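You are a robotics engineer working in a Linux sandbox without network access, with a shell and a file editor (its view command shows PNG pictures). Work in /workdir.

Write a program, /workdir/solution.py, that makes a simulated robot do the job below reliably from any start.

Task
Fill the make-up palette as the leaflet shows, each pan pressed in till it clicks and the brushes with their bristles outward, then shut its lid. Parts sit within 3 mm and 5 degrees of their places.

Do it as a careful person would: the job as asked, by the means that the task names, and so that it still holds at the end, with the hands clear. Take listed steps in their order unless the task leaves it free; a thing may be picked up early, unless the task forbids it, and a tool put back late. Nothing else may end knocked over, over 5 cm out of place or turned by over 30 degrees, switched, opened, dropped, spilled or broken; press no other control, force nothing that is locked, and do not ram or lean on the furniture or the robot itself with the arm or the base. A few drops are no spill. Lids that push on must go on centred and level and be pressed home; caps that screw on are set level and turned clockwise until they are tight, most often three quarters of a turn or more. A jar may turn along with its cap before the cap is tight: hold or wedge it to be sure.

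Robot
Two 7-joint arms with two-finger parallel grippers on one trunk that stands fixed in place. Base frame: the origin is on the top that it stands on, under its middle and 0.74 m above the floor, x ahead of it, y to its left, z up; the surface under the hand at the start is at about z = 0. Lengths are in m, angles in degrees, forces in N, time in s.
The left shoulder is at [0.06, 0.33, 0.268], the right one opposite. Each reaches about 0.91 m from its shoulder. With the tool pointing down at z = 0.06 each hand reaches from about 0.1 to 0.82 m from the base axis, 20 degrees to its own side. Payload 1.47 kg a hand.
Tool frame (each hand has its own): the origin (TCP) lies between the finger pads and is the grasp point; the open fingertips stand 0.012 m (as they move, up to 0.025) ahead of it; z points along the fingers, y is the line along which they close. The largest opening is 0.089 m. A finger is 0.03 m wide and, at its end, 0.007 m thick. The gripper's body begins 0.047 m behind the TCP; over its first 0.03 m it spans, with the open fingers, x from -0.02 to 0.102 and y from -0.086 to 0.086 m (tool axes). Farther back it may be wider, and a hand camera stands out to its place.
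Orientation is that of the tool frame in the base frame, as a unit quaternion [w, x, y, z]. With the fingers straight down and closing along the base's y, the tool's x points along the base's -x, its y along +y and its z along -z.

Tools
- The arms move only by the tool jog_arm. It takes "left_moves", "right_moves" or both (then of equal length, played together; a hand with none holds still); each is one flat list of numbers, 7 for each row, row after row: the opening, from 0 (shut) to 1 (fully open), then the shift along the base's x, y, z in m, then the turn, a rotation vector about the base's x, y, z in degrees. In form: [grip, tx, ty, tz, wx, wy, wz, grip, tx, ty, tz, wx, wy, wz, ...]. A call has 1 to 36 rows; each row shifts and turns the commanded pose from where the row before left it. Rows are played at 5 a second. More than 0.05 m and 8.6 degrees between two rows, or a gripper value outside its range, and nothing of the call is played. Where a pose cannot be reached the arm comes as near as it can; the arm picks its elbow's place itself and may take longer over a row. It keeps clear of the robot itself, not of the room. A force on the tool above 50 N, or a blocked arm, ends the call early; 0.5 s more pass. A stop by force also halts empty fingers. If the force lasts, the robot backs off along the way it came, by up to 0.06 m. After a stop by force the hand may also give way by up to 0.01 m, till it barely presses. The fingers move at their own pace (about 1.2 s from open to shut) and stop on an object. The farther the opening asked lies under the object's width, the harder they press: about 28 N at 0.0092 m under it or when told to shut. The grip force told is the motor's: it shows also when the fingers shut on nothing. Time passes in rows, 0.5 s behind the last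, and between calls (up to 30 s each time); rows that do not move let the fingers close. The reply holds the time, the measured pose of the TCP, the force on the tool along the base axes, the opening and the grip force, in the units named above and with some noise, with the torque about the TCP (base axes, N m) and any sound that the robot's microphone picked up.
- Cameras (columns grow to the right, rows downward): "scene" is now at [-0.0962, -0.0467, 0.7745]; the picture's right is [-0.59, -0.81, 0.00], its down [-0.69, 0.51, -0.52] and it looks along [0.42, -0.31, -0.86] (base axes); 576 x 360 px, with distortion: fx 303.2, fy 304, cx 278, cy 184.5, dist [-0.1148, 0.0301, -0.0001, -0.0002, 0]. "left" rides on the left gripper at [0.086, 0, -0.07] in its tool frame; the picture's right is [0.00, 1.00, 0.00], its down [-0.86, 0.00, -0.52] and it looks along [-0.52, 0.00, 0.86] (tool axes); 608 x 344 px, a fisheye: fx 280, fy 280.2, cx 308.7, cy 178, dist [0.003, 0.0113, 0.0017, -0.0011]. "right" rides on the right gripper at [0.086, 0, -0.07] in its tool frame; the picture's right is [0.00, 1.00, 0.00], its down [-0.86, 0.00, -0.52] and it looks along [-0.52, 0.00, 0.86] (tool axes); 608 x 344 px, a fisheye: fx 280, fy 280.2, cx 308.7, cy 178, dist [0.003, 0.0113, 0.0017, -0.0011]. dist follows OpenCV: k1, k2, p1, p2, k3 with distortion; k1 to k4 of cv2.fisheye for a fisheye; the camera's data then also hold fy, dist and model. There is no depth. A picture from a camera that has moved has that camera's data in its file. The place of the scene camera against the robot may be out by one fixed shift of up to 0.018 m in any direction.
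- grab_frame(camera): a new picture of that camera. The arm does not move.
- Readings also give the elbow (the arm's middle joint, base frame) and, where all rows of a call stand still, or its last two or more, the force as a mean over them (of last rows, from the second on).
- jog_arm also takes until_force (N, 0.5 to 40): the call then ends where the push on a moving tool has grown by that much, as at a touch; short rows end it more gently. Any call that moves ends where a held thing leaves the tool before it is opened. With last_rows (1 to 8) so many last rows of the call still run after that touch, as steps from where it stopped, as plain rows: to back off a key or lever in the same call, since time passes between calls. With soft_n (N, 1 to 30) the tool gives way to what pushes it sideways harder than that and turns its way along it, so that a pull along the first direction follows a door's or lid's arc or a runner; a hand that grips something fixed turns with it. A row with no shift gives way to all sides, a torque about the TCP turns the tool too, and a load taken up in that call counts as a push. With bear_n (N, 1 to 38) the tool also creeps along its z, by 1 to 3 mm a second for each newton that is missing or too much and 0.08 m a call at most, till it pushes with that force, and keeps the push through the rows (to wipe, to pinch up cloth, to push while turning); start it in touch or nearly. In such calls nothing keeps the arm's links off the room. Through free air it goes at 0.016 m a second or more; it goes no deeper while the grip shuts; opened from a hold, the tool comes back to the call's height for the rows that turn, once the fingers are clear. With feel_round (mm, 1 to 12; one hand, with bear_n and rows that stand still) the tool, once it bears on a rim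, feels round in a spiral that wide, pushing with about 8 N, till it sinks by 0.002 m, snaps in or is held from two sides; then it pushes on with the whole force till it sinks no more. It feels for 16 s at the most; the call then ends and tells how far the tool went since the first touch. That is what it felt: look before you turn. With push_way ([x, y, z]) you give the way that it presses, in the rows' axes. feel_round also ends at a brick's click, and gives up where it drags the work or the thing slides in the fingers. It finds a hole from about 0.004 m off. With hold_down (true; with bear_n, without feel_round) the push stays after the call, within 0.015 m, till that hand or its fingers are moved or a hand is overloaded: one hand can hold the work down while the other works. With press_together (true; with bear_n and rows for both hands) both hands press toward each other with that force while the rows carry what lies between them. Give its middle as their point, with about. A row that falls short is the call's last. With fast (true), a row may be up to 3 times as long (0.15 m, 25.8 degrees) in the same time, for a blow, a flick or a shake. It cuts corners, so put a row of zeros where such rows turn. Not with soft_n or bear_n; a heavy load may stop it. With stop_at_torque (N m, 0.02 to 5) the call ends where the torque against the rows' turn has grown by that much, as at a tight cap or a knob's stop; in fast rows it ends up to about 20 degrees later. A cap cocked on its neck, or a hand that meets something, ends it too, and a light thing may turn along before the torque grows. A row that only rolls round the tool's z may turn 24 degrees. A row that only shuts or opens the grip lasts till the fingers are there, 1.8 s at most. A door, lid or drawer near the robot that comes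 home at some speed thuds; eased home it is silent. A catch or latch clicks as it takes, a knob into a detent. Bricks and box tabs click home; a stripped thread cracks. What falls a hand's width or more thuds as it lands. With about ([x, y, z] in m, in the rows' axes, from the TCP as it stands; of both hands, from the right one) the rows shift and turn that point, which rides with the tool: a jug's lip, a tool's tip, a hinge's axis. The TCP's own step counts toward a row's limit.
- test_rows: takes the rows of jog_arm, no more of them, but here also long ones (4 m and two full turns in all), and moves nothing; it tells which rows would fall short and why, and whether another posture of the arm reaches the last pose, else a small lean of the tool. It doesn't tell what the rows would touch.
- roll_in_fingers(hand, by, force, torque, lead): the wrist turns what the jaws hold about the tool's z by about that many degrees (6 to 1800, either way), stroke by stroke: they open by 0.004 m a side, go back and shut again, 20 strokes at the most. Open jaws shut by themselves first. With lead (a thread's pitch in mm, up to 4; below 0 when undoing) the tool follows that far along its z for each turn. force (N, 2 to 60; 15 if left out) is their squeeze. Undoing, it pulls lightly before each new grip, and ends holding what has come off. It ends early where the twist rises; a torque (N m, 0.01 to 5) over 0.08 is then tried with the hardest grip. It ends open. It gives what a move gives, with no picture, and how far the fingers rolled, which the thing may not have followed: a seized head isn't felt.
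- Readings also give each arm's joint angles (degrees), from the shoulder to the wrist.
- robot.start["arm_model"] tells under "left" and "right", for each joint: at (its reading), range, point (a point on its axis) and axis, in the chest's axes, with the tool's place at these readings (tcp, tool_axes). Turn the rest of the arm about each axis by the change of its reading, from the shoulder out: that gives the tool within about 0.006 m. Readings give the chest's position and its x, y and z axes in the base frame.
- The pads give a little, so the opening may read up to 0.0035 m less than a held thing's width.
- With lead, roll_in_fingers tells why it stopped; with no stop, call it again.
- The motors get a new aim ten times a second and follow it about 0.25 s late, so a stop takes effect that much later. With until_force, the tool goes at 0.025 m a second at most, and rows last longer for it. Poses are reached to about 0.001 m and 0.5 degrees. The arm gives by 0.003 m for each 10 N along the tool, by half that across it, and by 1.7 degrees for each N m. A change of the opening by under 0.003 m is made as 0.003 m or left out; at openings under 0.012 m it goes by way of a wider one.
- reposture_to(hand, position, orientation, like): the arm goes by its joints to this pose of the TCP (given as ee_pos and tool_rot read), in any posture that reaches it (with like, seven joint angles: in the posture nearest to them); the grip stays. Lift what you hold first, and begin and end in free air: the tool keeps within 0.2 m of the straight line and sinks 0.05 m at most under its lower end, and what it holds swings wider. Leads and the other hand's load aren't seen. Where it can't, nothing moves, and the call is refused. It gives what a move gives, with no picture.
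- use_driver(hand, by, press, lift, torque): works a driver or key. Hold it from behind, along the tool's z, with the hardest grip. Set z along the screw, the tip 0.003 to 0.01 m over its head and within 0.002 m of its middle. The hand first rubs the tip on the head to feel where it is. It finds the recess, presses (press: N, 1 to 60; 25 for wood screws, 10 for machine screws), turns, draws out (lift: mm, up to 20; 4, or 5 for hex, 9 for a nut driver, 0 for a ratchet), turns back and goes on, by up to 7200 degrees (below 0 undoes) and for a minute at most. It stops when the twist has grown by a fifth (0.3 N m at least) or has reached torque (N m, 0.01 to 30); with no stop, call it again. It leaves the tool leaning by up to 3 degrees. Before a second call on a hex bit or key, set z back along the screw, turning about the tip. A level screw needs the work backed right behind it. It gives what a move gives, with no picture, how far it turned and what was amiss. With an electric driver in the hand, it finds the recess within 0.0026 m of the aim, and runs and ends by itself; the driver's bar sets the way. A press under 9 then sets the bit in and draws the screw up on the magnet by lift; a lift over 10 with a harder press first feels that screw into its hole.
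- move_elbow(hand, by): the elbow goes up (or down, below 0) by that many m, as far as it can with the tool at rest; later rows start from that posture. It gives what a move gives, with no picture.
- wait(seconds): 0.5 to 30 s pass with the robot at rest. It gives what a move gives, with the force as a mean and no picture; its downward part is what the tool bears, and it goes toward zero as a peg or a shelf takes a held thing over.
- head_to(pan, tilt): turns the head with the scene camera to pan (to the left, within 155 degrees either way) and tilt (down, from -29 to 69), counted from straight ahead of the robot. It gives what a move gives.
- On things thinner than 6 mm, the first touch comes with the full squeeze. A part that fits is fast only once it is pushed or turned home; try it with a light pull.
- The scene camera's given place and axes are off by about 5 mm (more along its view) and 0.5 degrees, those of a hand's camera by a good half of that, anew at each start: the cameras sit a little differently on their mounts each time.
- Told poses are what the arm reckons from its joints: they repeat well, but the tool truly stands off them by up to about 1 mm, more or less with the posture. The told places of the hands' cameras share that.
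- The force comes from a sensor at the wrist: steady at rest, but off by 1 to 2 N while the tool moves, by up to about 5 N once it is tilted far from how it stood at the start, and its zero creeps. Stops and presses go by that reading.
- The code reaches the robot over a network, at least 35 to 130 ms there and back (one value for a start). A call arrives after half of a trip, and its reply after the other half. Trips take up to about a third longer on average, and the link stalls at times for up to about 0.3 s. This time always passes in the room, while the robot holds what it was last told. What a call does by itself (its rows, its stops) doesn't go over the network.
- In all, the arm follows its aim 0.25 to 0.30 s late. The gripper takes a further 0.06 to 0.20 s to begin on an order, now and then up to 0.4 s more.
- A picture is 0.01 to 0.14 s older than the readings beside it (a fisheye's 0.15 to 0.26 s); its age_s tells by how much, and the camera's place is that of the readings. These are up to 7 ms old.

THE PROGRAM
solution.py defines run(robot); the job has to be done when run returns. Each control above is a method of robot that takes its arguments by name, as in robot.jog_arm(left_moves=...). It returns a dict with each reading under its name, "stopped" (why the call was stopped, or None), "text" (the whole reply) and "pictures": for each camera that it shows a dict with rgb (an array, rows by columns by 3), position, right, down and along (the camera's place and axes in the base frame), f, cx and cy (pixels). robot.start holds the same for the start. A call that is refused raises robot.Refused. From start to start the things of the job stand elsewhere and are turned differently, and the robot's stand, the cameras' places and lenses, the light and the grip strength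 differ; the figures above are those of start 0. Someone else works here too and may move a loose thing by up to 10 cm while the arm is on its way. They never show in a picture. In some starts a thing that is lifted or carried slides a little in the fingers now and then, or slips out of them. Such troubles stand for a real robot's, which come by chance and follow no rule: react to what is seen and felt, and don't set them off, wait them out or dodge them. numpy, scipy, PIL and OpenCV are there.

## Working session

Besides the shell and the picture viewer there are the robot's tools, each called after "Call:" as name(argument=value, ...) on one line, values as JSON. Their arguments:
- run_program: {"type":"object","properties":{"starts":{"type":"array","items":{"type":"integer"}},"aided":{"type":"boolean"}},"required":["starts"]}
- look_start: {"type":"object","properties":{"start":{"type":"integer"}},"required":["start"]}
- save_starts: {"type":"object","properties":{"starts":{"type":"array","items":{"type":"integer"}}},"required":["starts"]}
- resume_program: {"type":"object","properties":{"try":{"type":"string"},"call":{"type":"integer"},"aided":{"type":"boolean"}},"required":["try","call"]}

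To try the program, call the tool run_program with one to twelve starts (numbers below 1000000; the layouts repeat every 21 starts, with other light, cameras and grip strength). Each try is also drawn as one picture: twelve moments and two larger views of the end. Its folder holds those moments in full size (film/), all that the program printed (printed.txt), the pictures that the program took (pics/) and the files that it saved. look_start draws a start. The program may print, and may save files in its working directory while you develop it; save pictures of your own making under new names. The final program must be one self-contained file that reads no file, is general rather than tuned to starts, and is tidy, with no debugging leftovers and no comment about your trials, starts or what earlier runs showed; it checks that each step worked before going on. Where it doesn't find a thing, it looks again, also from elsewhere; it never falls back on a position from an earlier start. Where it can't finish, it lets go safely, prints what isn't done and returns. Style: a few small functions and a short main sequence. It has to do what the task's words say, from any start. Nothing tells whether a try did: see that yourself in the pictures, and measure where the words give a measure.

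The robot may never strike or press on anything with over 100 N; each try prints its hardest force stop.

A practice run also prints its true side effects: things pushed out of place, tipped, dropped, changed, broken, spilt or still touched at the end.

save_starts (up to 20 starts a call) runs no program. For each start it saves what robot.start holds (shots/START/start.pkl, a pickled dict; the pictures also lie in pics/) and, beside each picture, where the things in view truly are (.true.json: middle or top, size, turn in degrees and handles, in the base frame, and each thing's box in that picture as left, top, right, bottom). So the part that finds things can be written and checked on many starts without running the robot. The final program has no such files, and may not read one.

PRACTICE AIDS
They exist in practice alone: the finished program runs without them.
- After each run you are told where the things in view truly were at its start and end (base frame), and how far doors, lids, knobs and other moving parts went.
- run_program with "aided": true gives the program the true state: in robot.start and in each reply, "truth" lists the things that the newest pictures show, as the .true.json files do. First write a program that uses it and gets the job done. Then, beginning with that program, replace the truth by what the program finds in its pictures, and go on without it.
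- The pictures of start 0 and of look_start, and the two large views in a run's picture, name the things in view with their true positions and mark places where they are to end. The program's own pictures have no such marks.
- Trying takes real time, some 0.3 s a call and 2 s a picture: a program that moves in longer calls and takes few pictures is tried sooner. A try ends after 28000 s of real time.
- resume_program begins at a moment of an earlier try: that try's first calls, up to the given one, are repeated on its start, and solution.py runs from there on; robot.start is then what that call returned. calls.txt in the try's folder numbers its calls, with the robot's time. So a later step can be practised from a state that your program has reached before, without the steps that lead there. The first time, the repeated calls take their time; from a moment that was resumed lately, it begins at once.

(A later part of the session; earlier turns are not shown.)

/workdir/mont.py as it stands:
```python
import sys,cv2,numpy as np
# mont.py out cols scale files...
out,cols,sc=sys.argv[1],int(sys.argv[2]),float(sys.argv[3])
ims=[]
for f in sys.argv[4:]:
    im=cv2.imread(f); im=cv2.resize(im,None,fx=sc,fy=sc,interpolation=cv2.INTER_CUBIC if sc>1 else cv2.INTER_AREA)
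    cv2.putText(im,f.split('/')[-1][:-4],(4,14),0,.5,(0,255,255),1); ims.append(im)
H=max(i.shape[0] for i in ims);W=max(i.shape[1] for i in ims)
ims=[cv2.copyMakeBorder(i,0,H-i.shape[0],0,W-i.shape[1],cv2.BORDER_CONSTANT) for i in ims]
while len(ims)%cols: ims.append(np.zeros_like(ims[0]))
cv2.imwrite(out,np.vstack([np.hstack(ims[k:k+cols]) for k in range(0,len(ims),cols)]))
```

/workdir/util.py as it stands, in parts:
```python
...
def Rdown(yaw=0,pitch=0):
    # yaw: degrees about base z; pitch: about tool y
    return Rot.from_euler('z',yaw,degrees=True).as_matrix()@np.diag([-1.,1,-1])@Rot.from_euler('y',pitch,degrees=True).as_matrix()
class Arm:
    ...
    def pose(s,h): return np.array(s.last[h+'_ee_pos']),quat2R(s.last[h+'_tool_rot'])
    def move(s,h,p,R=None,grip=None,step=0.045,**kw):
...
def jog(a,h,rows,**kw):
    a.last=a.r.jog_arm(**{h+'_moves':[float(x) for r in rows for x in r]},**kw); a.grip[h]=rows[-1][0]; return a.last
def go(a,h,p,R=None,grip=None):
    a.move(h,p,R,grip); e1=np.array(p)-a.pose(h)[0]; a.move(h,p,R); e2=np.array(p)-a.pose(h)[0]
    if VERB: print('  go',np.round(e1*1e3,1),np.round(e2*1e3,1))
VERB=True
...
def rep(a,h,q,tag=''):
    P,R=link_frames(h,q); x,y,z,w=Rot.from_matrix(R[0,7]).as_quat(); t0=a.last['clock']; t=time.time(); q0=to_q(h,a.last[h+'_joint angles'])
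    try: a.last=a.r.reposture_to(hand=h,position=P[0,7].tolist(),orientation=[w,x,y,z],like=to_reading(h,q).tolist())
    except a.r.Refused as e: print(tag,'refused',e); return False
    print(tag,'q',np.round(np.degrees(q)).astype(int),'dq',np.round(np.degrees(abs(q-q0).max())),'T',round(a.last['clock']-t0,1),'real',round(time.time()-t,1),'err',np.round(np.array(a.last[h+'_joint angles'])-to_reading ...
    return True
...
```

View /workdir/pics/a.png

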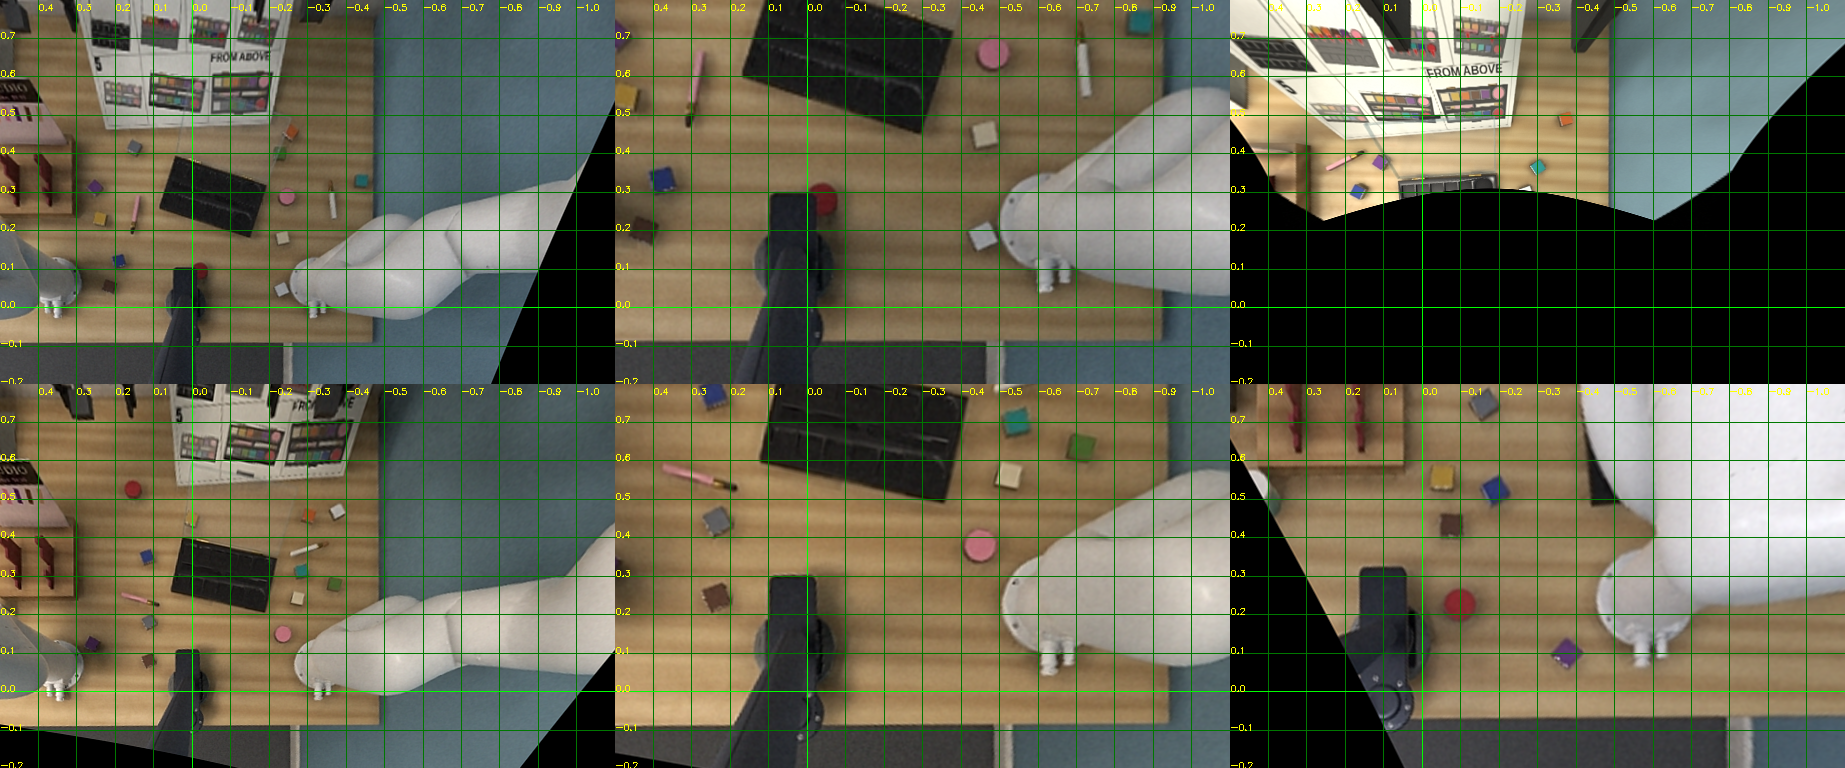

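```bash
cd /workdir
cat kin.py util.py > solution.py; cat >> solution.py <<'E'
def b(r,h='left'): return f"p={np.round(np.array(r[h+'_ee_pos'])*1e3,1)} F={r[h+'_force']} M={r[h+'_moment']} w={r[h+'_width']} "+str({k:str(v)[:60] for k,v in r.items() if not k.startswith(('left_','right_','chest','head','text','truth','pictures','clock','right joints','left joints','stop')) and v is not None})
def T(a,n):
    t=[t for t in a.last_truth if t['name'].startswith(n)]
    return [(x['name'][-4:],x['centre'],x.get('yaw'),x.get('tilt'),x.get('foot_top_z'),x.get('now')) for x in t]
def shot(a,h,name):
    r=a.r.grab_frame(camera=h); p=r['pictures'][h]; a.last_truth=r['truth']
    pickle.dump((p,{k:v for k,v in a.last.items() if k!='pictures'},r.get('truth')),open(name+'.pkl','wb')); cv2.imwrite(name+'.png',p['rgb'][...,::-1])
def run(robot):
    global VERB; VERB=False
    a=Arm(robot); h='left'
    a.move('right',[0.36,-0.3,0.45])
    P=np.array([0.278,-0.069,0]); ya=-108; an=np.radians(ya);u=np.array([np.cos(an),np.sin(an),0]);v=np.array([-u[1],u[0],0]); Z=np.array([0,0,1.])
    a.move(h,[.35,.1,.25],Rdown(30))
    for name,c,yaw,well,g in [('slate',[0.402,0.13],61,(-0.0627,-0.040),.55),('gilt',[0.221,0.218],77,(-0.0627,0.040),.55),('navy',[0.114,0.171],105,(0.044,-0.040),.55),('pink',[0.233,0.129],169,(-0.0575,0),.35)]:
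        c=np.array([*c,0])
        if name=='navy': continue
        a.move(h,c+Z*0.15,Rdown(yaw),g); 
        go(a,h,c+Z*0.06); shot(a,h,name+'_1')
        go(a,h,c+Z*(0.031 if name!='pink' else .029))
        r=jog(a,h,[[0,0,0,0,0,0,0]]); print('grip',b(r)); 
        a.move(h,c+Z*0.12); shot(a,h,name+'_2'); print(T(a,name))
        w=P+u*well[0]+v*well[1]
        a.move(h,w+Z*0.1,Rdown(72)); go(a,h,w+Z*0.047,Rdown(72)); shot(a,h,name+'_3'); print(T(a,name),w)
        for k in range(16):
            r=jog(a,h,[[0,0,0,-0.001,0,0,0]]); print('ins',b(r))
            if r[h+'_force'][2]>6: break
        shot(a,h,name+'_4'); print(T(a,name),T(a,'make'))
        r=jog(a,h,[[g,0,0,0,0,0,0]]); print('rel',b(r))
        a.move(h,w+Z*0.06); shot(a,h,name+'_5'); print(T(a,name))
        a.move(h,w+Z*0.055,grip=0); jog(a,h,[[0,0,0,0,0,0,0]])
        r=jog(a,h,[[0,0,0,-0.002,0,0,0]]*20,until_force=2); print('touch',b(r))
        for k in range(14):
            r=jog(a,h,[[0,0,0,-0.0015,0,0,0]]); print('press',b(r))
            if r[h+'_force'][2]>25: break
        a.move(h,w+Z*0.12); shot(a,h,name+'_6'); print(T(a,name),T(a,'make'))
E
```

```text
(no output)
```

Call:
run_program(starts=[1], aided=true)

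```text
start 1: the program ran to its end; ended at 118 s after 124 calls; force stops 0; side effects: none; picture: runs/009_start1/film.png
truly, at the start (base frame, m): make-up palette middle [0.278, -0.069, 0.007], turned -108.0 degrees; pink eye brush middle [0.233, 0.129, 0.005], turned 169.0 degrees; white eye brush middle [0.273, -0.375, 0.005], turned 6.0 degrees; champagne eye shadow pan middle [0.173, -0.247, 0.006], turned -168.0 degrees; gilt eye shadow pan middle [0.221, 0.218, 0.006], turned -13.0 degrees; copper eye shadow pan middle [0.442, -0.268, 0.006], turned -40.0 degrees; cocoa eye shadow pan middle [0.049, 0.195, 0.006], turned -109.0 degrees; plum eye shadow pan middle [0.3, 0.231, 0.006], turned -43.0 degrees; frost eye shadow pan middle [0.042, -0.244, 0.006], turned 26.0 degrees; slate eye shadow pan middle [0.402, 0.13, 0.006], turned 61.0 degrees; moss eye shadow pan middle [0.388, -0.241, 0.006], turned -4.0 degrees; lagoon eye shadow pan middle [0.319, -0.449, 0.006], turned 176.0 degrees; navy eye shadow pan middle [0.114, 0.171, 0.006], turned 15.0 degrees; petal blush pan middle [0.278, -0.258, 0.006], turned 158.0 degrees; poppy blush pan middle [0.089, -0.035, 0.006], turned -8.0 degrees; header card middle [0.401, 0.375, 0.104], turned -90.0 degrees
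truly, at the end (base frame, m): make-up palette middle [0.281, -0.076, 0.007], turned -108.0 degrees; pink eye brush middle [0.285, -0.072, 0.018], turned 69.0 degrees; white eye brush middle [0.273, -0.375, 0.005], turned 6.0 degrees; champagne eye shadow pan middle [0.173, -0.247, 0.006], turned -168.0 degrees; gilt eye shadow pan middle [0.339, -0.028, 0.014], turned -18.0 degrees; copper eye shadow pan middle [0.442, -0.268, 0.006], turned -40.0 degrees; cocoa eye shadow pan middle [0.049, 0.195, 0.006], turned -109.0 degrees; plum eye shadow pan middle [0.3, 0.231, 0.006], turned -43.0 degrees; frost eye shadow pan middle [0.042, -0.244, 0.006], turned 26.0 degrees; slate eye shadow pan middle [0.262, -0.004, 0.014], turned 72.0 degrees; moss eye shadow pan middle [0.388, -0.241, 0.006], turned -4.0 degrees; lagoon eye shadow pan middle [0.319, -0.449, 0.006], turned 176.0 degrees; navy eye shadow pan middle [0.114, 0.171, 0.006], turned 15.0 degrees; petal blush pan middle [0.278, -0.258, 0.006], turned 158.0 degrees; poppy blush pan middle [0.089, -0.035, 0.006], turned -8.0 degrees; make-up palette lid middle [0.405, -0.116, 0.052], turned to 140.0 degrees (shut 0.0, open 140.0)
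truly, parts that move: make-up palette lid turns from 0 (shut) to 140 (open) degrees: 140 at the start, 140 to 140 on the way, 140 at the end
'rush', [0.277, -0.071, 0.018], 72.0, 0, [0.013, 0.023], None)]
touch p=[296.4 -15.1  45.1] F=[0.3, 0.1, 0.0] M=[-0.02, 0.05, 0.0] w=0.0 {'the right forearm leant on something, up to 17 N': '', 'hardest press of base, trunk or arm so far': '39 N'}
press p=[295.4 -14.3  43.9] F=[0.2, 0.1, -0.1] M=[-0.02, 0.01, 0.01] w=0.0 {'the right forearm leant on something, up to 18 N': '', 'hardest press of base, trunk or arm so far': '39 N'}
press p=[295.7 -13.9  41.4] F=[-0.1, 0.0, -0.1] M=[-0.01, -0.02, 0.0] w=0.0 {'the right forearm leant on something, up to 15 N': '', 'hardest press of base, trunk or arm so far': '39 N'}
press p=[295.8 -14.3  40.5] F=[-0.1, 0.1, -0.2] M=[-0.03, -0.01, 0.01] w=0.0 {'the right forearm leant on something, up to 15 N': '', 'hardest press of base, trunk or arm so far': '39 N'}
press p=[295.9 -14.4  40.2] F=[-0.7, 1.0, 2.9] M=[-0.03, 0.02, -0.01] w=0.0 {'the right forearm leant on something, up to 15 N': '', 'hardest press of base, trunk or arm so far': '39 N'}
press p=[295.9 -14.5  40.1] F=[-1.2, 2.0, 5.4] M=[-0.05, 0.04, -0.02] w=0.0 {'the right forearm leant on something, up to 15 N': '', 'hardest press of base, trunk or arm so far': '39 N'}
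press p=[296.4 -15.   40.1] F=[-2.1, 3.3, 10.3] M=[-0.09, 0.05, -0.04] w=0.0 {'the right forearm leant on something, up to 15 N': '', 'hardest press of base, trunk or arm so far': '39 N'}
press p=[296.7 -15.2  40. ] F=[-2.7, 3.4, 12.4] M=[-0.13, 0.11, -0.04] w=0.0 {'the right forearm leant on something, up to 14 N': '', 'hardest press of base, trunk or arm so far': '39 N'}
press p=[296.7 -15.8  39.7] F=[-2.3, 5.1, 17.2] M=[-0.17, 0.14, -0.05] w=0.0 {'the right forearm leant on something, up to 13 N': '', 'hardest press of base, trunk or arm so far': '39 N'}
press p=[297.6 -17.5  39.5] F=[-1.6, 3.4, 17.8] M=[-0.22, 0.11, -0.04] w=0.0 {'the right forearm leant on something, up to 13 N': '', 'hardest press of base, trunk or arm so far': '39 N'}
press p=[297.7 -17.4  39.5] F=[-2.1, 4.1, 20.4] M=[-0.23, 0.13, -0.06] w=0.0 {'the right forearm leant on something, up to 9 N': '', 'hardest press of base, trunk or arm so far': '39 N'}
press p=[297.7 -17.6  39.3] F=[-3.5, 6.1, 25.6] M=[-0.26, 0.17, -0.08] w=0.0 {'the right forearm leant on something, up to 9 N': '', 'hardest press of base, trunk or arm so far': '39 N'}
[('rush', [0.285, -0.072, 0.018], 69.0, 0, [0.013, 0.023], None)] [('ette', [0.281, -0.076, 0.007], -108.0, 0, [0.0, 0.013], None), (' lid', [0.405, -0.116, 0.052], None, None, None, 140.0)]
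```

```bash
cd /workdir; head -75 runs/009_start1/printed.txt | sed "s/'hardest press of base, trunk or arm so far'/H/" | cut -c1-200; R=runs/009_start1; python3 mont.py pics/a.png 3 1.05 $R/{slate,gilt}_{1,3,4}.png $R/{slate,gilt}_{5,6}.png $R/pink_{1,2}.png
```

```text
grip p=[402.  129.9  30.6] F=[0.0, 0.3, 0.1] M=[-0.04, 0.02, 0.0] w=0.0301 {'the right forearm leant on something, up to 17 N': '', H: '39 N'}
[(' pan', [0.402, 0.13, 0.096], 61.0, 0, [0.09, 0.101], None)]
[(' pan', [0.258, 0.003, 0.023], 72.0, 0, [0.017, 0.028], None)] [0.2593331  0.00299192 0.        ]
ins p=[257.8   3.2  46.1] F=[0.2, -0.1, -0.4] M=[0.01, 0.02, 0.0] w=0.0301 {'the right forearm leant on something, up to 15 N': '', H: '39 N'}
ins p=[258.8   3.1  45.2] F=[0.0, 0.1, -0.3] M=[-0.03, -0.01, 0.0] w=0.0301 {'the right forearm leant on something, up to 15 N': '', H: '39 N'}
ins p=[257.8   3.1  43.9] F=[0.1, 0.2, -0.5] M=[-0.04, 0.01, -0.01] w=0.0301 {'the right forearm leant on something, up to 14 N': '', H: '39 N'}
ins p=[258.    3.1  44. ] F=[0.1, 0.1, -0.3] M=[-0.01, 0.01, 0.0] w=0.0301 {'the right forearm leant on something, up to 14 N': '', H: '39 N'}
ins p=[257.8   3.3  43. ] F=[-0.1, 0.2, -0.1] M=[-0.03, -0.04, 0.0] w=0.0301 {'the right forearm leant on something, up to 14 N': '', H: '39 N'}
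ins p=[258.    3.2  41.9] F=[0.2, 0.1, 0.0] M=[-0.01, 0.0, -0.01] w=0.0301 {'the right forearm leant on something, up to 14 N': '', H: '39 N'}
ins p=[258.    3.2  40.9] F=[0.3, -0.6, 0.0] M=[0.02, -0.03, 0.01] w=0.0301 {'the right forearm leant on something, up to 14 N': '', H: '39 N'}
ins p=[258.1   3.2  39.8] F=[0.2, 0.0, 0.2] M=[-0.01, 0.02, 0.0] w=0.0301 {'the right forearm leant on something, up to 14 N': '', H: '39 N'}
ins p=[258.2   3.   39.7] F=[0.1, 0.3, 2.7] M=[0.0, 0.03, -0.01] w=0.0301 {'the right forearm leant on something, up to 14 N': '', H: '39 N'}
ins p=[258.4   2.7  39.6] F=[-0.3, 1.1, 5.5] M=[0.01, 0.06, -0.01] w=0.0301 {'the right forearm leant on something, up to 14 N': '', H: '39 N'}
ins p=[258.5   2.3  39.6] F=[-1.2, 2.3, 8.2] M=[0.07, 0.07, 0.02] w=0.0301 {'the right forearm leant on something, up to 14 N': '', H: '39 N'}
[(' pan', [0.259, 0.003, 0.015], 72.0, 0, [0.009, 0.021], None)] [('ette', [0.277, -0.069, 0.007], -108.0, 0, [0.0, 0.013], None), (' lid', [0.401, -0.108, 0.052], None, None, None, 140.0)]
rel p=[258.4   2.5  39.6] F=[0.2, -0.1, 0.2] M=[0.01, 0.03, 0.0] w=0.0487 {'the right forearm leant on something, up to 15 N': '', H: '39 N'}
[(' pan', [0.258, 0.003, 0.015], 72.0, 0, [0.009, 0.021], None)]
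touch p=[258.9   2.4  45.3] F=[0.0, 0.2, 0.7] M=[-0.01, 0.0, 0.01] w=0.0 {'the right forearm leant on something, up to 17 N': '', H: '39 N'}
press p=[259.    2.2  45.2] F=[-0.2, 0.7, 2.9] M=[0.01, 0.02, 0.01] w=0.0 {'the right forearm leant on something, up to 17 N': '', H: '39 N'}
press p=[259.    2.3  45.1] F=[-1.6, 0.9, 6.7] M=[0.03, 0.04, 0.03] w=0.0 {'the right forearm leant on something, up to 17 N': '', H: '39 N'}
press p=[259.    2.2  45. ] F=[-2.2, 1.8, 9.5] M=[0.07, 0.06, 0.05] w=0.0 {'the right forearm leant on something, up to 16 N': '', H: '39 N'}
press p=[259.1   2.1  44.9] F=[-3.2, 3.6, 14.5] M=[0.14, 0.1, 0.07] w=0.0 {'the right forearm leant on something, up to 15 N': '', H: '39 N'}
press p=[259.4   1.9  44.9] F=[-3.6, 4.3, 16.9] M=[0.15, 0.1, 0.08] w=0.0 {'the right forearm leant on something, up to 15 N': '', H: '39 N'}
press p=[259.6   1.7  43.9] F=[-2.5, 5.8, 19.0] M=[0.1, 0.03, 0.04] w=0.0 {'the right forearm leant on something, up to 14 N': '', 'heard': 'snap', H: '39 N'}
press p=[259.7   1.4  43.9] F=[-3.3, 6.7, 21.4] M=[0.11, 0.04, 0.03] w=0.0 {'the right forearm leant on something, up to 13 N': '', H: '39 N'}
press p=[259.8   1.2  43.9] F=[-4.4, 7.1, 25.6] M=[0.14, 0.11, 0.04] w=0.0 {'the right forearm leant on something, up to 13 N': '', H: '39 N'}
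[(' pan', [0.26, 0.001, 0.014], 72.0, 0, [0.008, 0.02], None)] [('ette', [0.279, -0.071, 0.007], -108.0, 0, [0.0, 0.013], None), (' lid', [0.402, -0.111, 0.052], None, None, None, 140.0)]
grip p=[221.9 217.9  30.6] F=[0.3, -0.2, 2.4] M=[-0.02, 0.02, -0.01] w=0.0301 {'the right forearm leant on something, up to 14 N': '', H: '39 N'}
[(' pan', [0.221, 0.217, 0.093], -13.0, 0, [0.087, 0.099], None)]
[(' pan', [0.336, -0.023, 0.021], -18.0, 0, [0.015, 0.027], None)] [ 0.33541763 -0.02172944  0.        ]
ins p=[336.1 -22.3  46.2] F=[-0.2, 0.0, 0.1] M=[0.0, -0.03, 0.0] w=0.0301 {'the right forearm leant on something, up to 16 N': '', H: '39 N'}
ins p=[336.  -22.5  45.3] F=[0.0, -0.1, -0.1] M=[0.01, 0.0, 0.01] w=0.0301 {'the right forearm leant on something, up to 15 N': '', H: '39 N'}
ins p=[336.  -22.4  43.9] F=[0.1, -0.2, -0.2] M=[0.02, 0.02, 0.01] w=0.0301 {'the right forearm leant on something, up to 15 N': '', H: '39 N'}
ins p=[336.  -22.3  43.2] F=[0.1, 0.1, -0.3] M=[-0.02, 0.0, 0.01] w=0.0301 {'the right forearm leant on something, up to 15 N': '', H: '39 N'}
ins p=[336.  -22.3  43.1] F=[0.3, -0.1, -0.3] M=[0.0, 0.04, 0.01] w=0.0301 {'the right forearm leant on something, up to 14 N': '', H: '39 N'}
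ins p=[335.9 -22.2  42. ] F=[0.0, -0.1, -0.4] M=[0.0, 0.0, 0.0] w=0.0301 {'the right forearm leant on something, up to 15 N': '', H: '39 N'}
ins p=[336.  -22.3  41.5] F=[0.3, 0.1, 1.2] M=[-0.03, 0.03, 0.01] w=0.0301 {'the right forearm leant on something, up to 15 N': '', H: '39 N'}
ins p=[336.4 -22.5  41.4] F=[-0.7, 1.0, 5.2] M=[0.02, 0.08, 0.02] w=0.0301 {'the right forearm leant on something, up to 14 N': '', H: '39 N'}
ins p=[336.4 -22.5  41.4] F=[-1.7, 0.6, 7.3] M=[0.03, 0.08, 0.03] w=0.0301 {'the right forearm leant on something, up to 13 N': '', H: '39 N'}
[(' pan', [0.336, -0.023, 0.015], -18.0, 0, [0.009, 0.021], None)] [('ette', [0.279, -0.07, 0.007], -108.0, 0, [0.0, 0.013], None), (' lid', [0.402, -0.11, 0.052], None, None, None, 140.0)]
rel p=[336.3 -22.3  41.4] F=[0.4, -0.1, 0.1] M=[0.01, 0.06, 0.0] w=0.0487 {'the right forearm leant on something, up to 14 N': '', H: '39 N'}
[(' pan', [0.336, -0.023, 0.015], -18.0, 0, [0.009, 0.021], None)]
touch p=[335.7 -22.8  45.3] F=[-0.2, 0.2, 0.5] M=[-0.01, 0.01, 0.01] w=0.0 {'the right forearm leant on something, up to 17 N': '', H: '39 N'}
press p=[335.7 -22.9  45.3] F=[-0.6, 0.4, 2.6] M=[0.02, 0.02, 0.02] w=0.0 {'the right forearm leant on something, up to 17 N': '', H: '39 N'}
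press p=[335.9 -23.2  45.2] F=[-1.8, 2.3, 7.2] M=[0.04, 0.07, 0.01] w=0.0 {'the right forearm leant on something, up to 17 N': '', H: '39 N'}
press p=[336.1 -23.3  45.1] F=[-2.2, 1.5, 9.4] M=[0.07, 0.1, 0.0] w=0.0 {'the right forearm leant on something, up to 15 N': '', H: '39 N'}
press p=[336.3 -23.6  44.9] F=[-2.5, 3.2, 13.7] M=[0.09, 0.08, -0.03] w=0.0 {'the right forearm leant on something, up to 15 N': '', H: '39 N'}
press p=[336.3 -23.8  44.8] F=[-2.9, 4.3, 16.2] M=[0.09, 0.13, -0.02] w=0.0 {'the right forearm leant on something, up to 14 N': '', H: '39 N'}
press p=[336.6 -23.9  43.9] F=[-3.6, 5.3, 19.2] M=[0.17, 0.12, -0.01] w=0.0 {'the right forearm leant on something, up to 13 N': '', 'heard': 'snap', H: '39 N'}
press p=[337.  -24.4  43.9] F=[-3.8, 5.8, 21.1] M=[0.18, 0.14, -0.03] w=0.0 {'the right forearm leant on something, up to 12 N': '', H: '39 N'}
press p=[337.1 -24.7  43.9] F=[-5.2, 6.2, 25.2] M=[0.24, 0.16, -0.02] w=0.0 {'the right forearm leant on something, up to 11 N': '', H: '39 N'}
[(' pan', [0.337, -0.025, 0.014], -18.0, 0, [0.008, 0.02], None)] [('ette', [0.28, -0.072, 0.007], -108.0, 0, [0.0, 0.013], None), (' lid', [0.404, -0.112, 0.052], None, None, None, 140.0)]
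grip p=[233.6 128.8  29. ] F=[0.3, 0.2, 0.2] M=[-0.04, 0.05, 0.0] w=0.0059 {'the right forearm leant on something, up to 17 N': '', H: '39 N'}
[('rush', [0.29, 0.117, 0.097], 169.0, 0, [0.092, 0.102], None)]
[('rush', [0.277, -0.071, 0.021], 72.0, 3, [0.013, 0.029], None)] [ 0.29576848 -0.01431425  0.        ]
ins p=[295.7 -14.7  47.2] F=[-0.2, -0.1, 0.4] M=[-0.07, -0.01, 0.0] w=0.0059 {'the right forearm leant on something, up to 17 N': '', H: '39 N'}
ins p=[295.5 -14.6  46.2] F=[0.1, 0.1, 0.4] M=[-0.06, 0.04, 0.01] w=0.0059 {'the right forearm leant on something, up to 17 N': '', H: '39 N'}
ins p=[295.3 -14.8  45.3] F=[0.1, 0.1, 0.5] M=[-0.08, 0.04, 0.0] w=0.0059 {'the right forearm leant on something, up to 17 N': '', H: '39 N'}
ins p=[295.4 -14.7  44. ] F=[0.0, 0.2, 0.6] M=[-0.08, 0.05, 0.01] w=0.0059 {'the right forearm leant on something, up to 17 N': '', H: '39 N'}
ins p=[295.5 -14.6  42.9] F=[0.2, 0.1, 0.5] M=[-0.08, 0.06, 0.0] w=0.0059 {'the right forearm leant on something, up to 16 N': '', H: '39 N'}
ins p=[295.5 -14.7  42.2] F=[0.2, 0.2, 0.6] M=[-0.1, 0.04, -0.01] w=0.0059 {'the right forearm leant on something, up to 16 N': '', H: '39 N'}
ins p=[295.5 -14.8  41.9] F=[0.0, 0.6, 2.3] M=[-0.08, 0.06, -0.01] w=0.0059 {'the right forearm leant on something, up to 16 N': '', H: '39 N'}
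ins p=[295.7 -15.   41.9] F=[-0.7, 1.6, 5.6] M=[-0.08, 0.07, -0.03] w=0.0059 {'the right forearm leant on something, up to 16 N': '', H: '39 N'}
ins p=[295.9 -15.2  41.7] F=[-0.7, 0.6, 6.9] M=[-0.09, 0.1, -0.02] w=0.0059 {'the right forearm leant on something, up to 15 N': '', H: '39 N'}
[('rush', [0.277, -0.072, 0.018], 72.0, 1, [0.013, 0.024], None)] [('ette', [0.28, -0.072, 0.007], -108.0, 0, [0.0, 0.013], None), (' lid', [0.404, -0.112, 0.052], None, None, None, 140.0)]
rel p=[295.9 -15.   41.8] F=[0.1, 0.2, 0.1] M=[-0.04, 0.0, 0.0] w=0.0307 {'the right forearm leant on something, up to 15 N': '', H: '39 N'}
[('rush', [0.277, -0.071, 0.018], 72.0, 0, [0.013, 0.023], None)]
touch p=[296.4 -15.1  45.1] F=[0.3, 0.1, 0.0] M=[-0.02, 0.05, 0.0] w=0.0 {'the right forearm leant on something, up to 17 N': '', H: '39 N'}
press p=[295.4 -14.3  43.9] F=[0.2, 0.1, -0.1] M=[-0.02, 0.01, 0.01] w=0.0 {'the right forearm leant on something, up to 18 N': '', H: '39 N'}
press p=[295.7 -13.9  41.4] F=[-0.1, 0.0, -0.1] M=[-0.01, -0.02, 0.0] w=0.0 {'the right forearm leant on something, up to 15 N': '', H: '39 N'}
press p=[295.8 -14.3  40.5] F=[-0.1, 0.1, -0.2] M=[-0.03, -0.01, 0.01] w=0.0 {'the right forearm leant on something, up to 15 N': '', H: '39 N'}
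press p=[295.9 -14.4  40.2] F=[-0.7, 1.0, 2.9] M=[-0.03, 0.02, -0.01] w=0.0 {'the right forearm leant on something, up to 15 N': '', H: '39 N'}
press p=[295.9 -14.5  40.1] F=[-1.2, 2.0, 5.4] M=[-0.05, 0.04, -0.02] w=0.0 {'the right forearm leant on something, up to 15 N': '', H: '39 N'}
press p=[296.4 -15.   40.1] F=[-2.1, 3.3, 10.3] M=[-0.09, 0.05, -0.04] w=0.0 {'the right forearm leant on something, up to 15 N': '', H: '39 N'}
press p=[296.7 -15.2  40. ] F=[-2.7, 3.4, 12.4] M=[-0.13, 0.11, -0.04] w=0.0 {'the right forearm leant on something, up to 14 N': '', H: '39 N'}
```

View /workdir/pics/a.png

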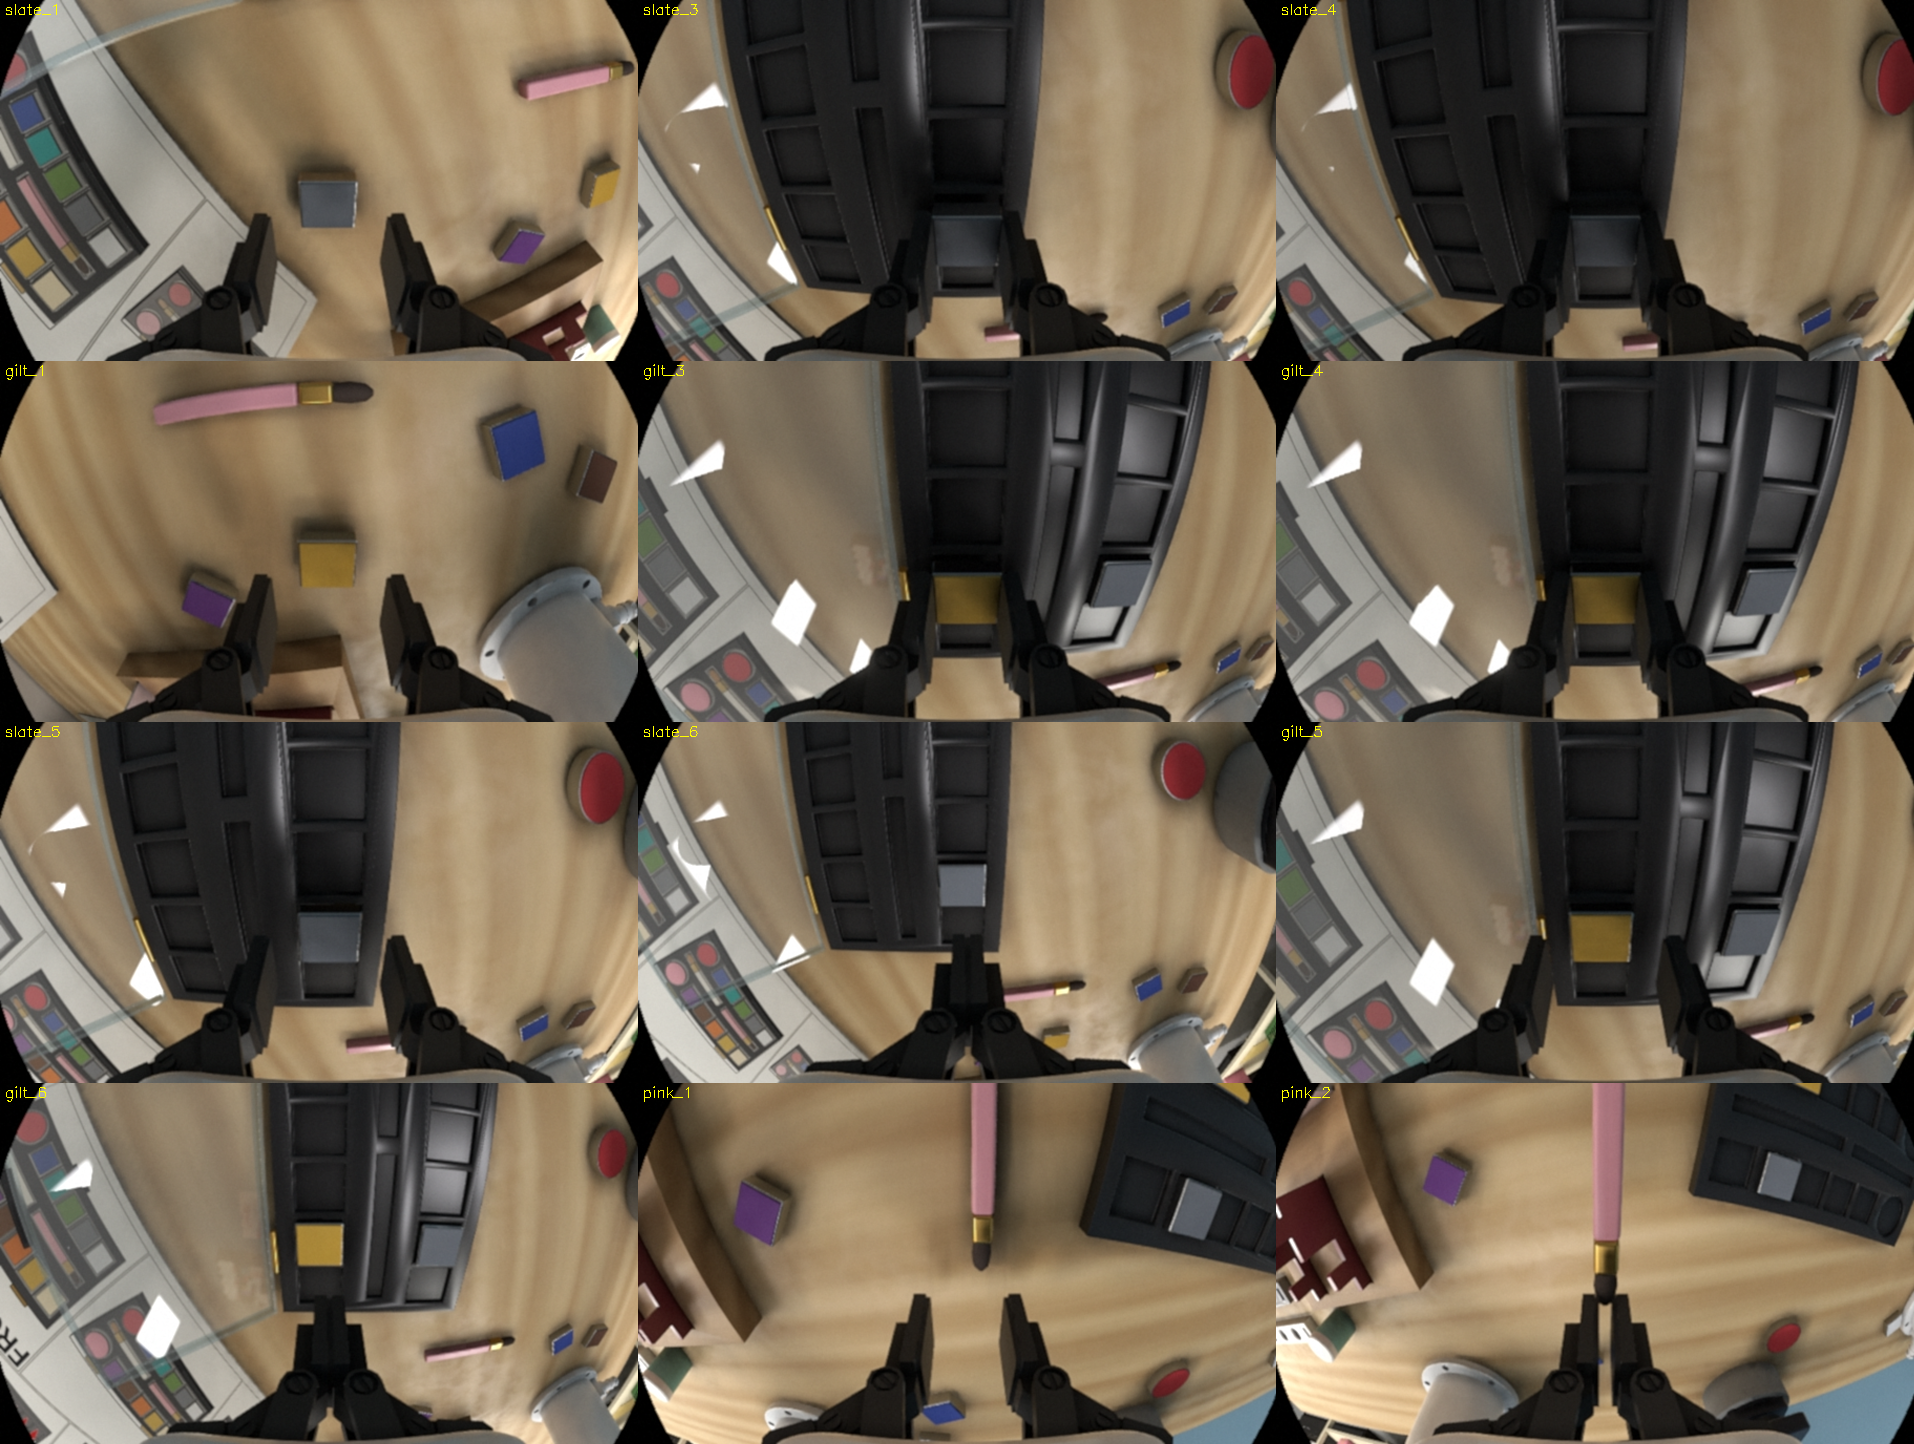

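```bash
cd /workdir
cat kin.py util.py > solution.py; cat >> solution.py <<'E'
def b(r,h='left'): return f"p={np.round(np.array(r[h+'_ee_pos'])*1e3,1)} F={r[h+'_force']} "+str({k:str(v)[:60] for k,v in r.items() if not k.startswith(('left_','right_','chest','head','text','truth','pictures','clock','right joints','left joints','stop')) and v is not None})
def T(a,n):
    t=[t for t in a.last_truth if t['name'].startswith(n)]
    return [(x['centre'],x.get('yaw',x.get('now'))) for x in t]
def shot(a,h,name):
    r=a.r.grab_frame(camera=h); p=r['pictures'][h]; a.last_truth=r['truth']
    pickle.dump((p,{k:v for k,v in a.last.items() if k!='pictures'},r.get('truth')),open(name+'.pkl','wb')); cv2.imwrite(name+'.png',p['rgb'][...,::-1])
def run(robot):
    global VERB; VERB=False
    a=Arm(robot); h='left'
    rep(a,'right',np.radians([20,-30,0,90,0,120,-152]))
    P=np.array([0.278,-0.069,0]); ya=-108; an=np.radians(ya);u=np.array([np.cos(an),np.sin(an),0]);v=np.array([-u[1],u[0],0]); Z=np.array([0,0,1.])
    a.move(h,[.35,.1,.3],Rdown(0),0); R=Rdown(-18)
    def edge(ang,r=.136,n=.011):
        t=np.radians(ang); return P+u*.06+v*(.07-r*np.cos(t)+n*np.sin(t))+Z*(.013+r*np.sin(t)+n*np.cos(t))
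    def tcp(ang,off=0): return edge(ang)+v*(.016+off)+Z*(.025-.018)
    a.move(h,tcp(140,.012)+Z*.08,R); shot(a,h,'a0'); a.move(h,tcp(140,.012),R)
    cur=140
    for ang in (125,110,100,90,80):
        p=a.pose(h)[0]; rows=[]
        for t in np.arange(cur,ang-.1,-2.5): q=tcp(t); rows.append([0,*(q-p),0,0,0]); p=q
        r=jog(a,h,rows); print(ang,b(r)); shot(a,'scene','s%d'%ang); print(T(a,'make')); cur=ang
        a.move(h,tcp(ang,.015)); robot.wait(seconds=2); shot(a,h,'h%d'%ang); print('  off',T(a,'make'))
    for ang in (60,40,20,5):
        p=a.pose(h)[0]; rows=[]
        for t in np.arange(cur,ang-.1,-2.5):
            q=edge(t,.115)+v*.016+Z*.025; rows.append([0,*(q-p),0,0,0]); p=q
        r=jog(a,h,rows,until_force=10); print(ang,b(r)); shot(a,'scene','s%d'%ang); print(T(a,'make')); cur=ang
        a.move(h,p+Z*.02); robot.wait(seconds=2); shot(a,h,'h%d'%ang); print('  off',T(a,'make'))
    a.move(h,P-v*.05+Z*.07)
    r=jog(a,h,[[0,0,0,-0.002,0,0,0]]*20,until_force=2); print('touch',b(r))
    for k in range(10):
        r=jog(a,h,[[0,0,0,-0.0015,0,0,0]]); print('press',b(r))
        if r[h+'_force'][2]>20: break
    a.move(h,P+Z*.15); shot(a,h,'end'); print(T(a,'make'))
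E
```

```text
(no output)
```

Call:
run_program(starts=[1], aided=true)

```text
start 1: the program crashed; ended at 7 s after 6 calls; force stops 0; side effects: none; picture: runs/010_start1/film.png
truly, at the start (base frame, m): make-up palette middle [0.278, -0.069, 0.007], turned -108.0 degrees; pink eye brush middle [0.233, 0.129, 0.005], turned 169.0 degrees; white eye brush middle [0.273, -0.375, 0.005], turned 6.0 degrees; champagne eye shadow pan middle [0.173, -0.247, 0.006], turned -168.0 degrees; gilt eye shadow pan middle [0.221, 0.218, 0.006], turned -13.0 degrees; copper eye shadow pan middle [0.442, -0.268, 0.006], turned -40.0 degrees; cocoa eye shadow pan middle [0.049, 0.195, 0.006], turned -109.0 degrees; plum eye shadow pan middle [0.3, 0.231, 0.006], turned -43.0 degrees; frost eye shadow pan middle [0.042, -0.244, 0.006], turned 26.0 degrees; slate eye shadow pan middle [0.402, 0.13, 0.006], turned 61.0 degrees; moss eye shadow pan middle [0.388, -0.241, 0.006], turned -4.0 degrees; lagoon eye shadow pan middle [0.319, -0.449, 0.006], turned 176.0 degrees; navy eye shadow pan middle [0.114, 0.171, 0.006], turned 15.0 degrees; petal blush pan middle [0.278, -0.258, 0.006], turned 158.0 degrees; poppy blush pan middle [0.089, -0.035, 0.006], turned -8.0 degrees; header card middle [0.401, 0.375, 0.104], turned -90.0 degrees
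truly, at the end (base frame, m): make-up palette middle [0.278, -0.069, 0.007], turned -108.0 degrees; pink eye brush middle [0.233, 0.129, 0.005], turned 169.0 degrees; white eye brush middle [0.273, -0.375, 0.005], turned 6.0 degrees; champagne eye shadow pan middle [0.173, -0.247, 0.006], turned -168.0 degrees; gilt eye shadow pan middle [0.221, 0.218, 0.006], turned -13.0 degrees; copper eye shadow pan middle [0.442, -0.268, 0.006], turned -40.0 degrees; cocoa eye shadow pan middle [0.049, 0.195, 0.006], turned -109.0 degrees; plum eye shadow pan middle [0.3, 0.231, 0.006], turned -43.0 degrees; frost eye shadow pan middle [0.042, -0.244, 0.006], turned 26.0 degrees; slate eye shadow pan middle [0.402, 0.13, 0.006], turned 61.0 degrees; moss eye shadow pan middle [0.388, -0.241, 0.006], turned -4.0 degrees; lagoon eye shadow pan middle [0.319, -0.449, 0.006], turned 176.0 degrees; navy eye shadow pan middle [0.114, 0.171, 0.006], turned 15.0 degrees; petal blush pan middle [0.278, -0.258, 0.006], turned 158.0 degrees; poppy blush pan middle [0.089, -0.035, 0.006], turned -8.0 degrees; make-up palette lid middle [0.402, -0.109, 0.052], turned to 140.0 degrees (shut 0.0, open 140.0)
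truly, parts that move: make-up palette lid turns from 0 (shut) to 140 (open) degrees: 140 at the start, 140 to 140 on the way, 140 at the end
 q [  20  -30    0   90    0  120 -152] dq 46.0 T 2.2 real 2.5 err [  7.1   8.4  -4.9  17.2  -0.9 -25.8  -1.7] [ 111.3   48.1 -122.9] stopped (right hand): the arm was blocked; the commanded pose is now the measured one
Traceback (most recent call last):
  File "solution.py", line 138, in run
    r=jog(a,h,rows); print(ang,b(r)); shot(a,'scene','s%d'%ang); print(T(a,'make')); cur=ang
  File "solution.py", line 101, in jog
    a.last=a.r.jog_arm(**{h+'_moves':[float(x) for r in rows for x in r]},**kw); a.grip[h]=rows[-1][0]; return a.last
           ~~~~~~~~~~~^^^^^^^^^^^^^^^^^^^^^^^^^^^^^^^^^^^^^^^^^^^^^^^^^^^^^^^^^
Refused: row 1 steps farther than a row can; nothing moved
```

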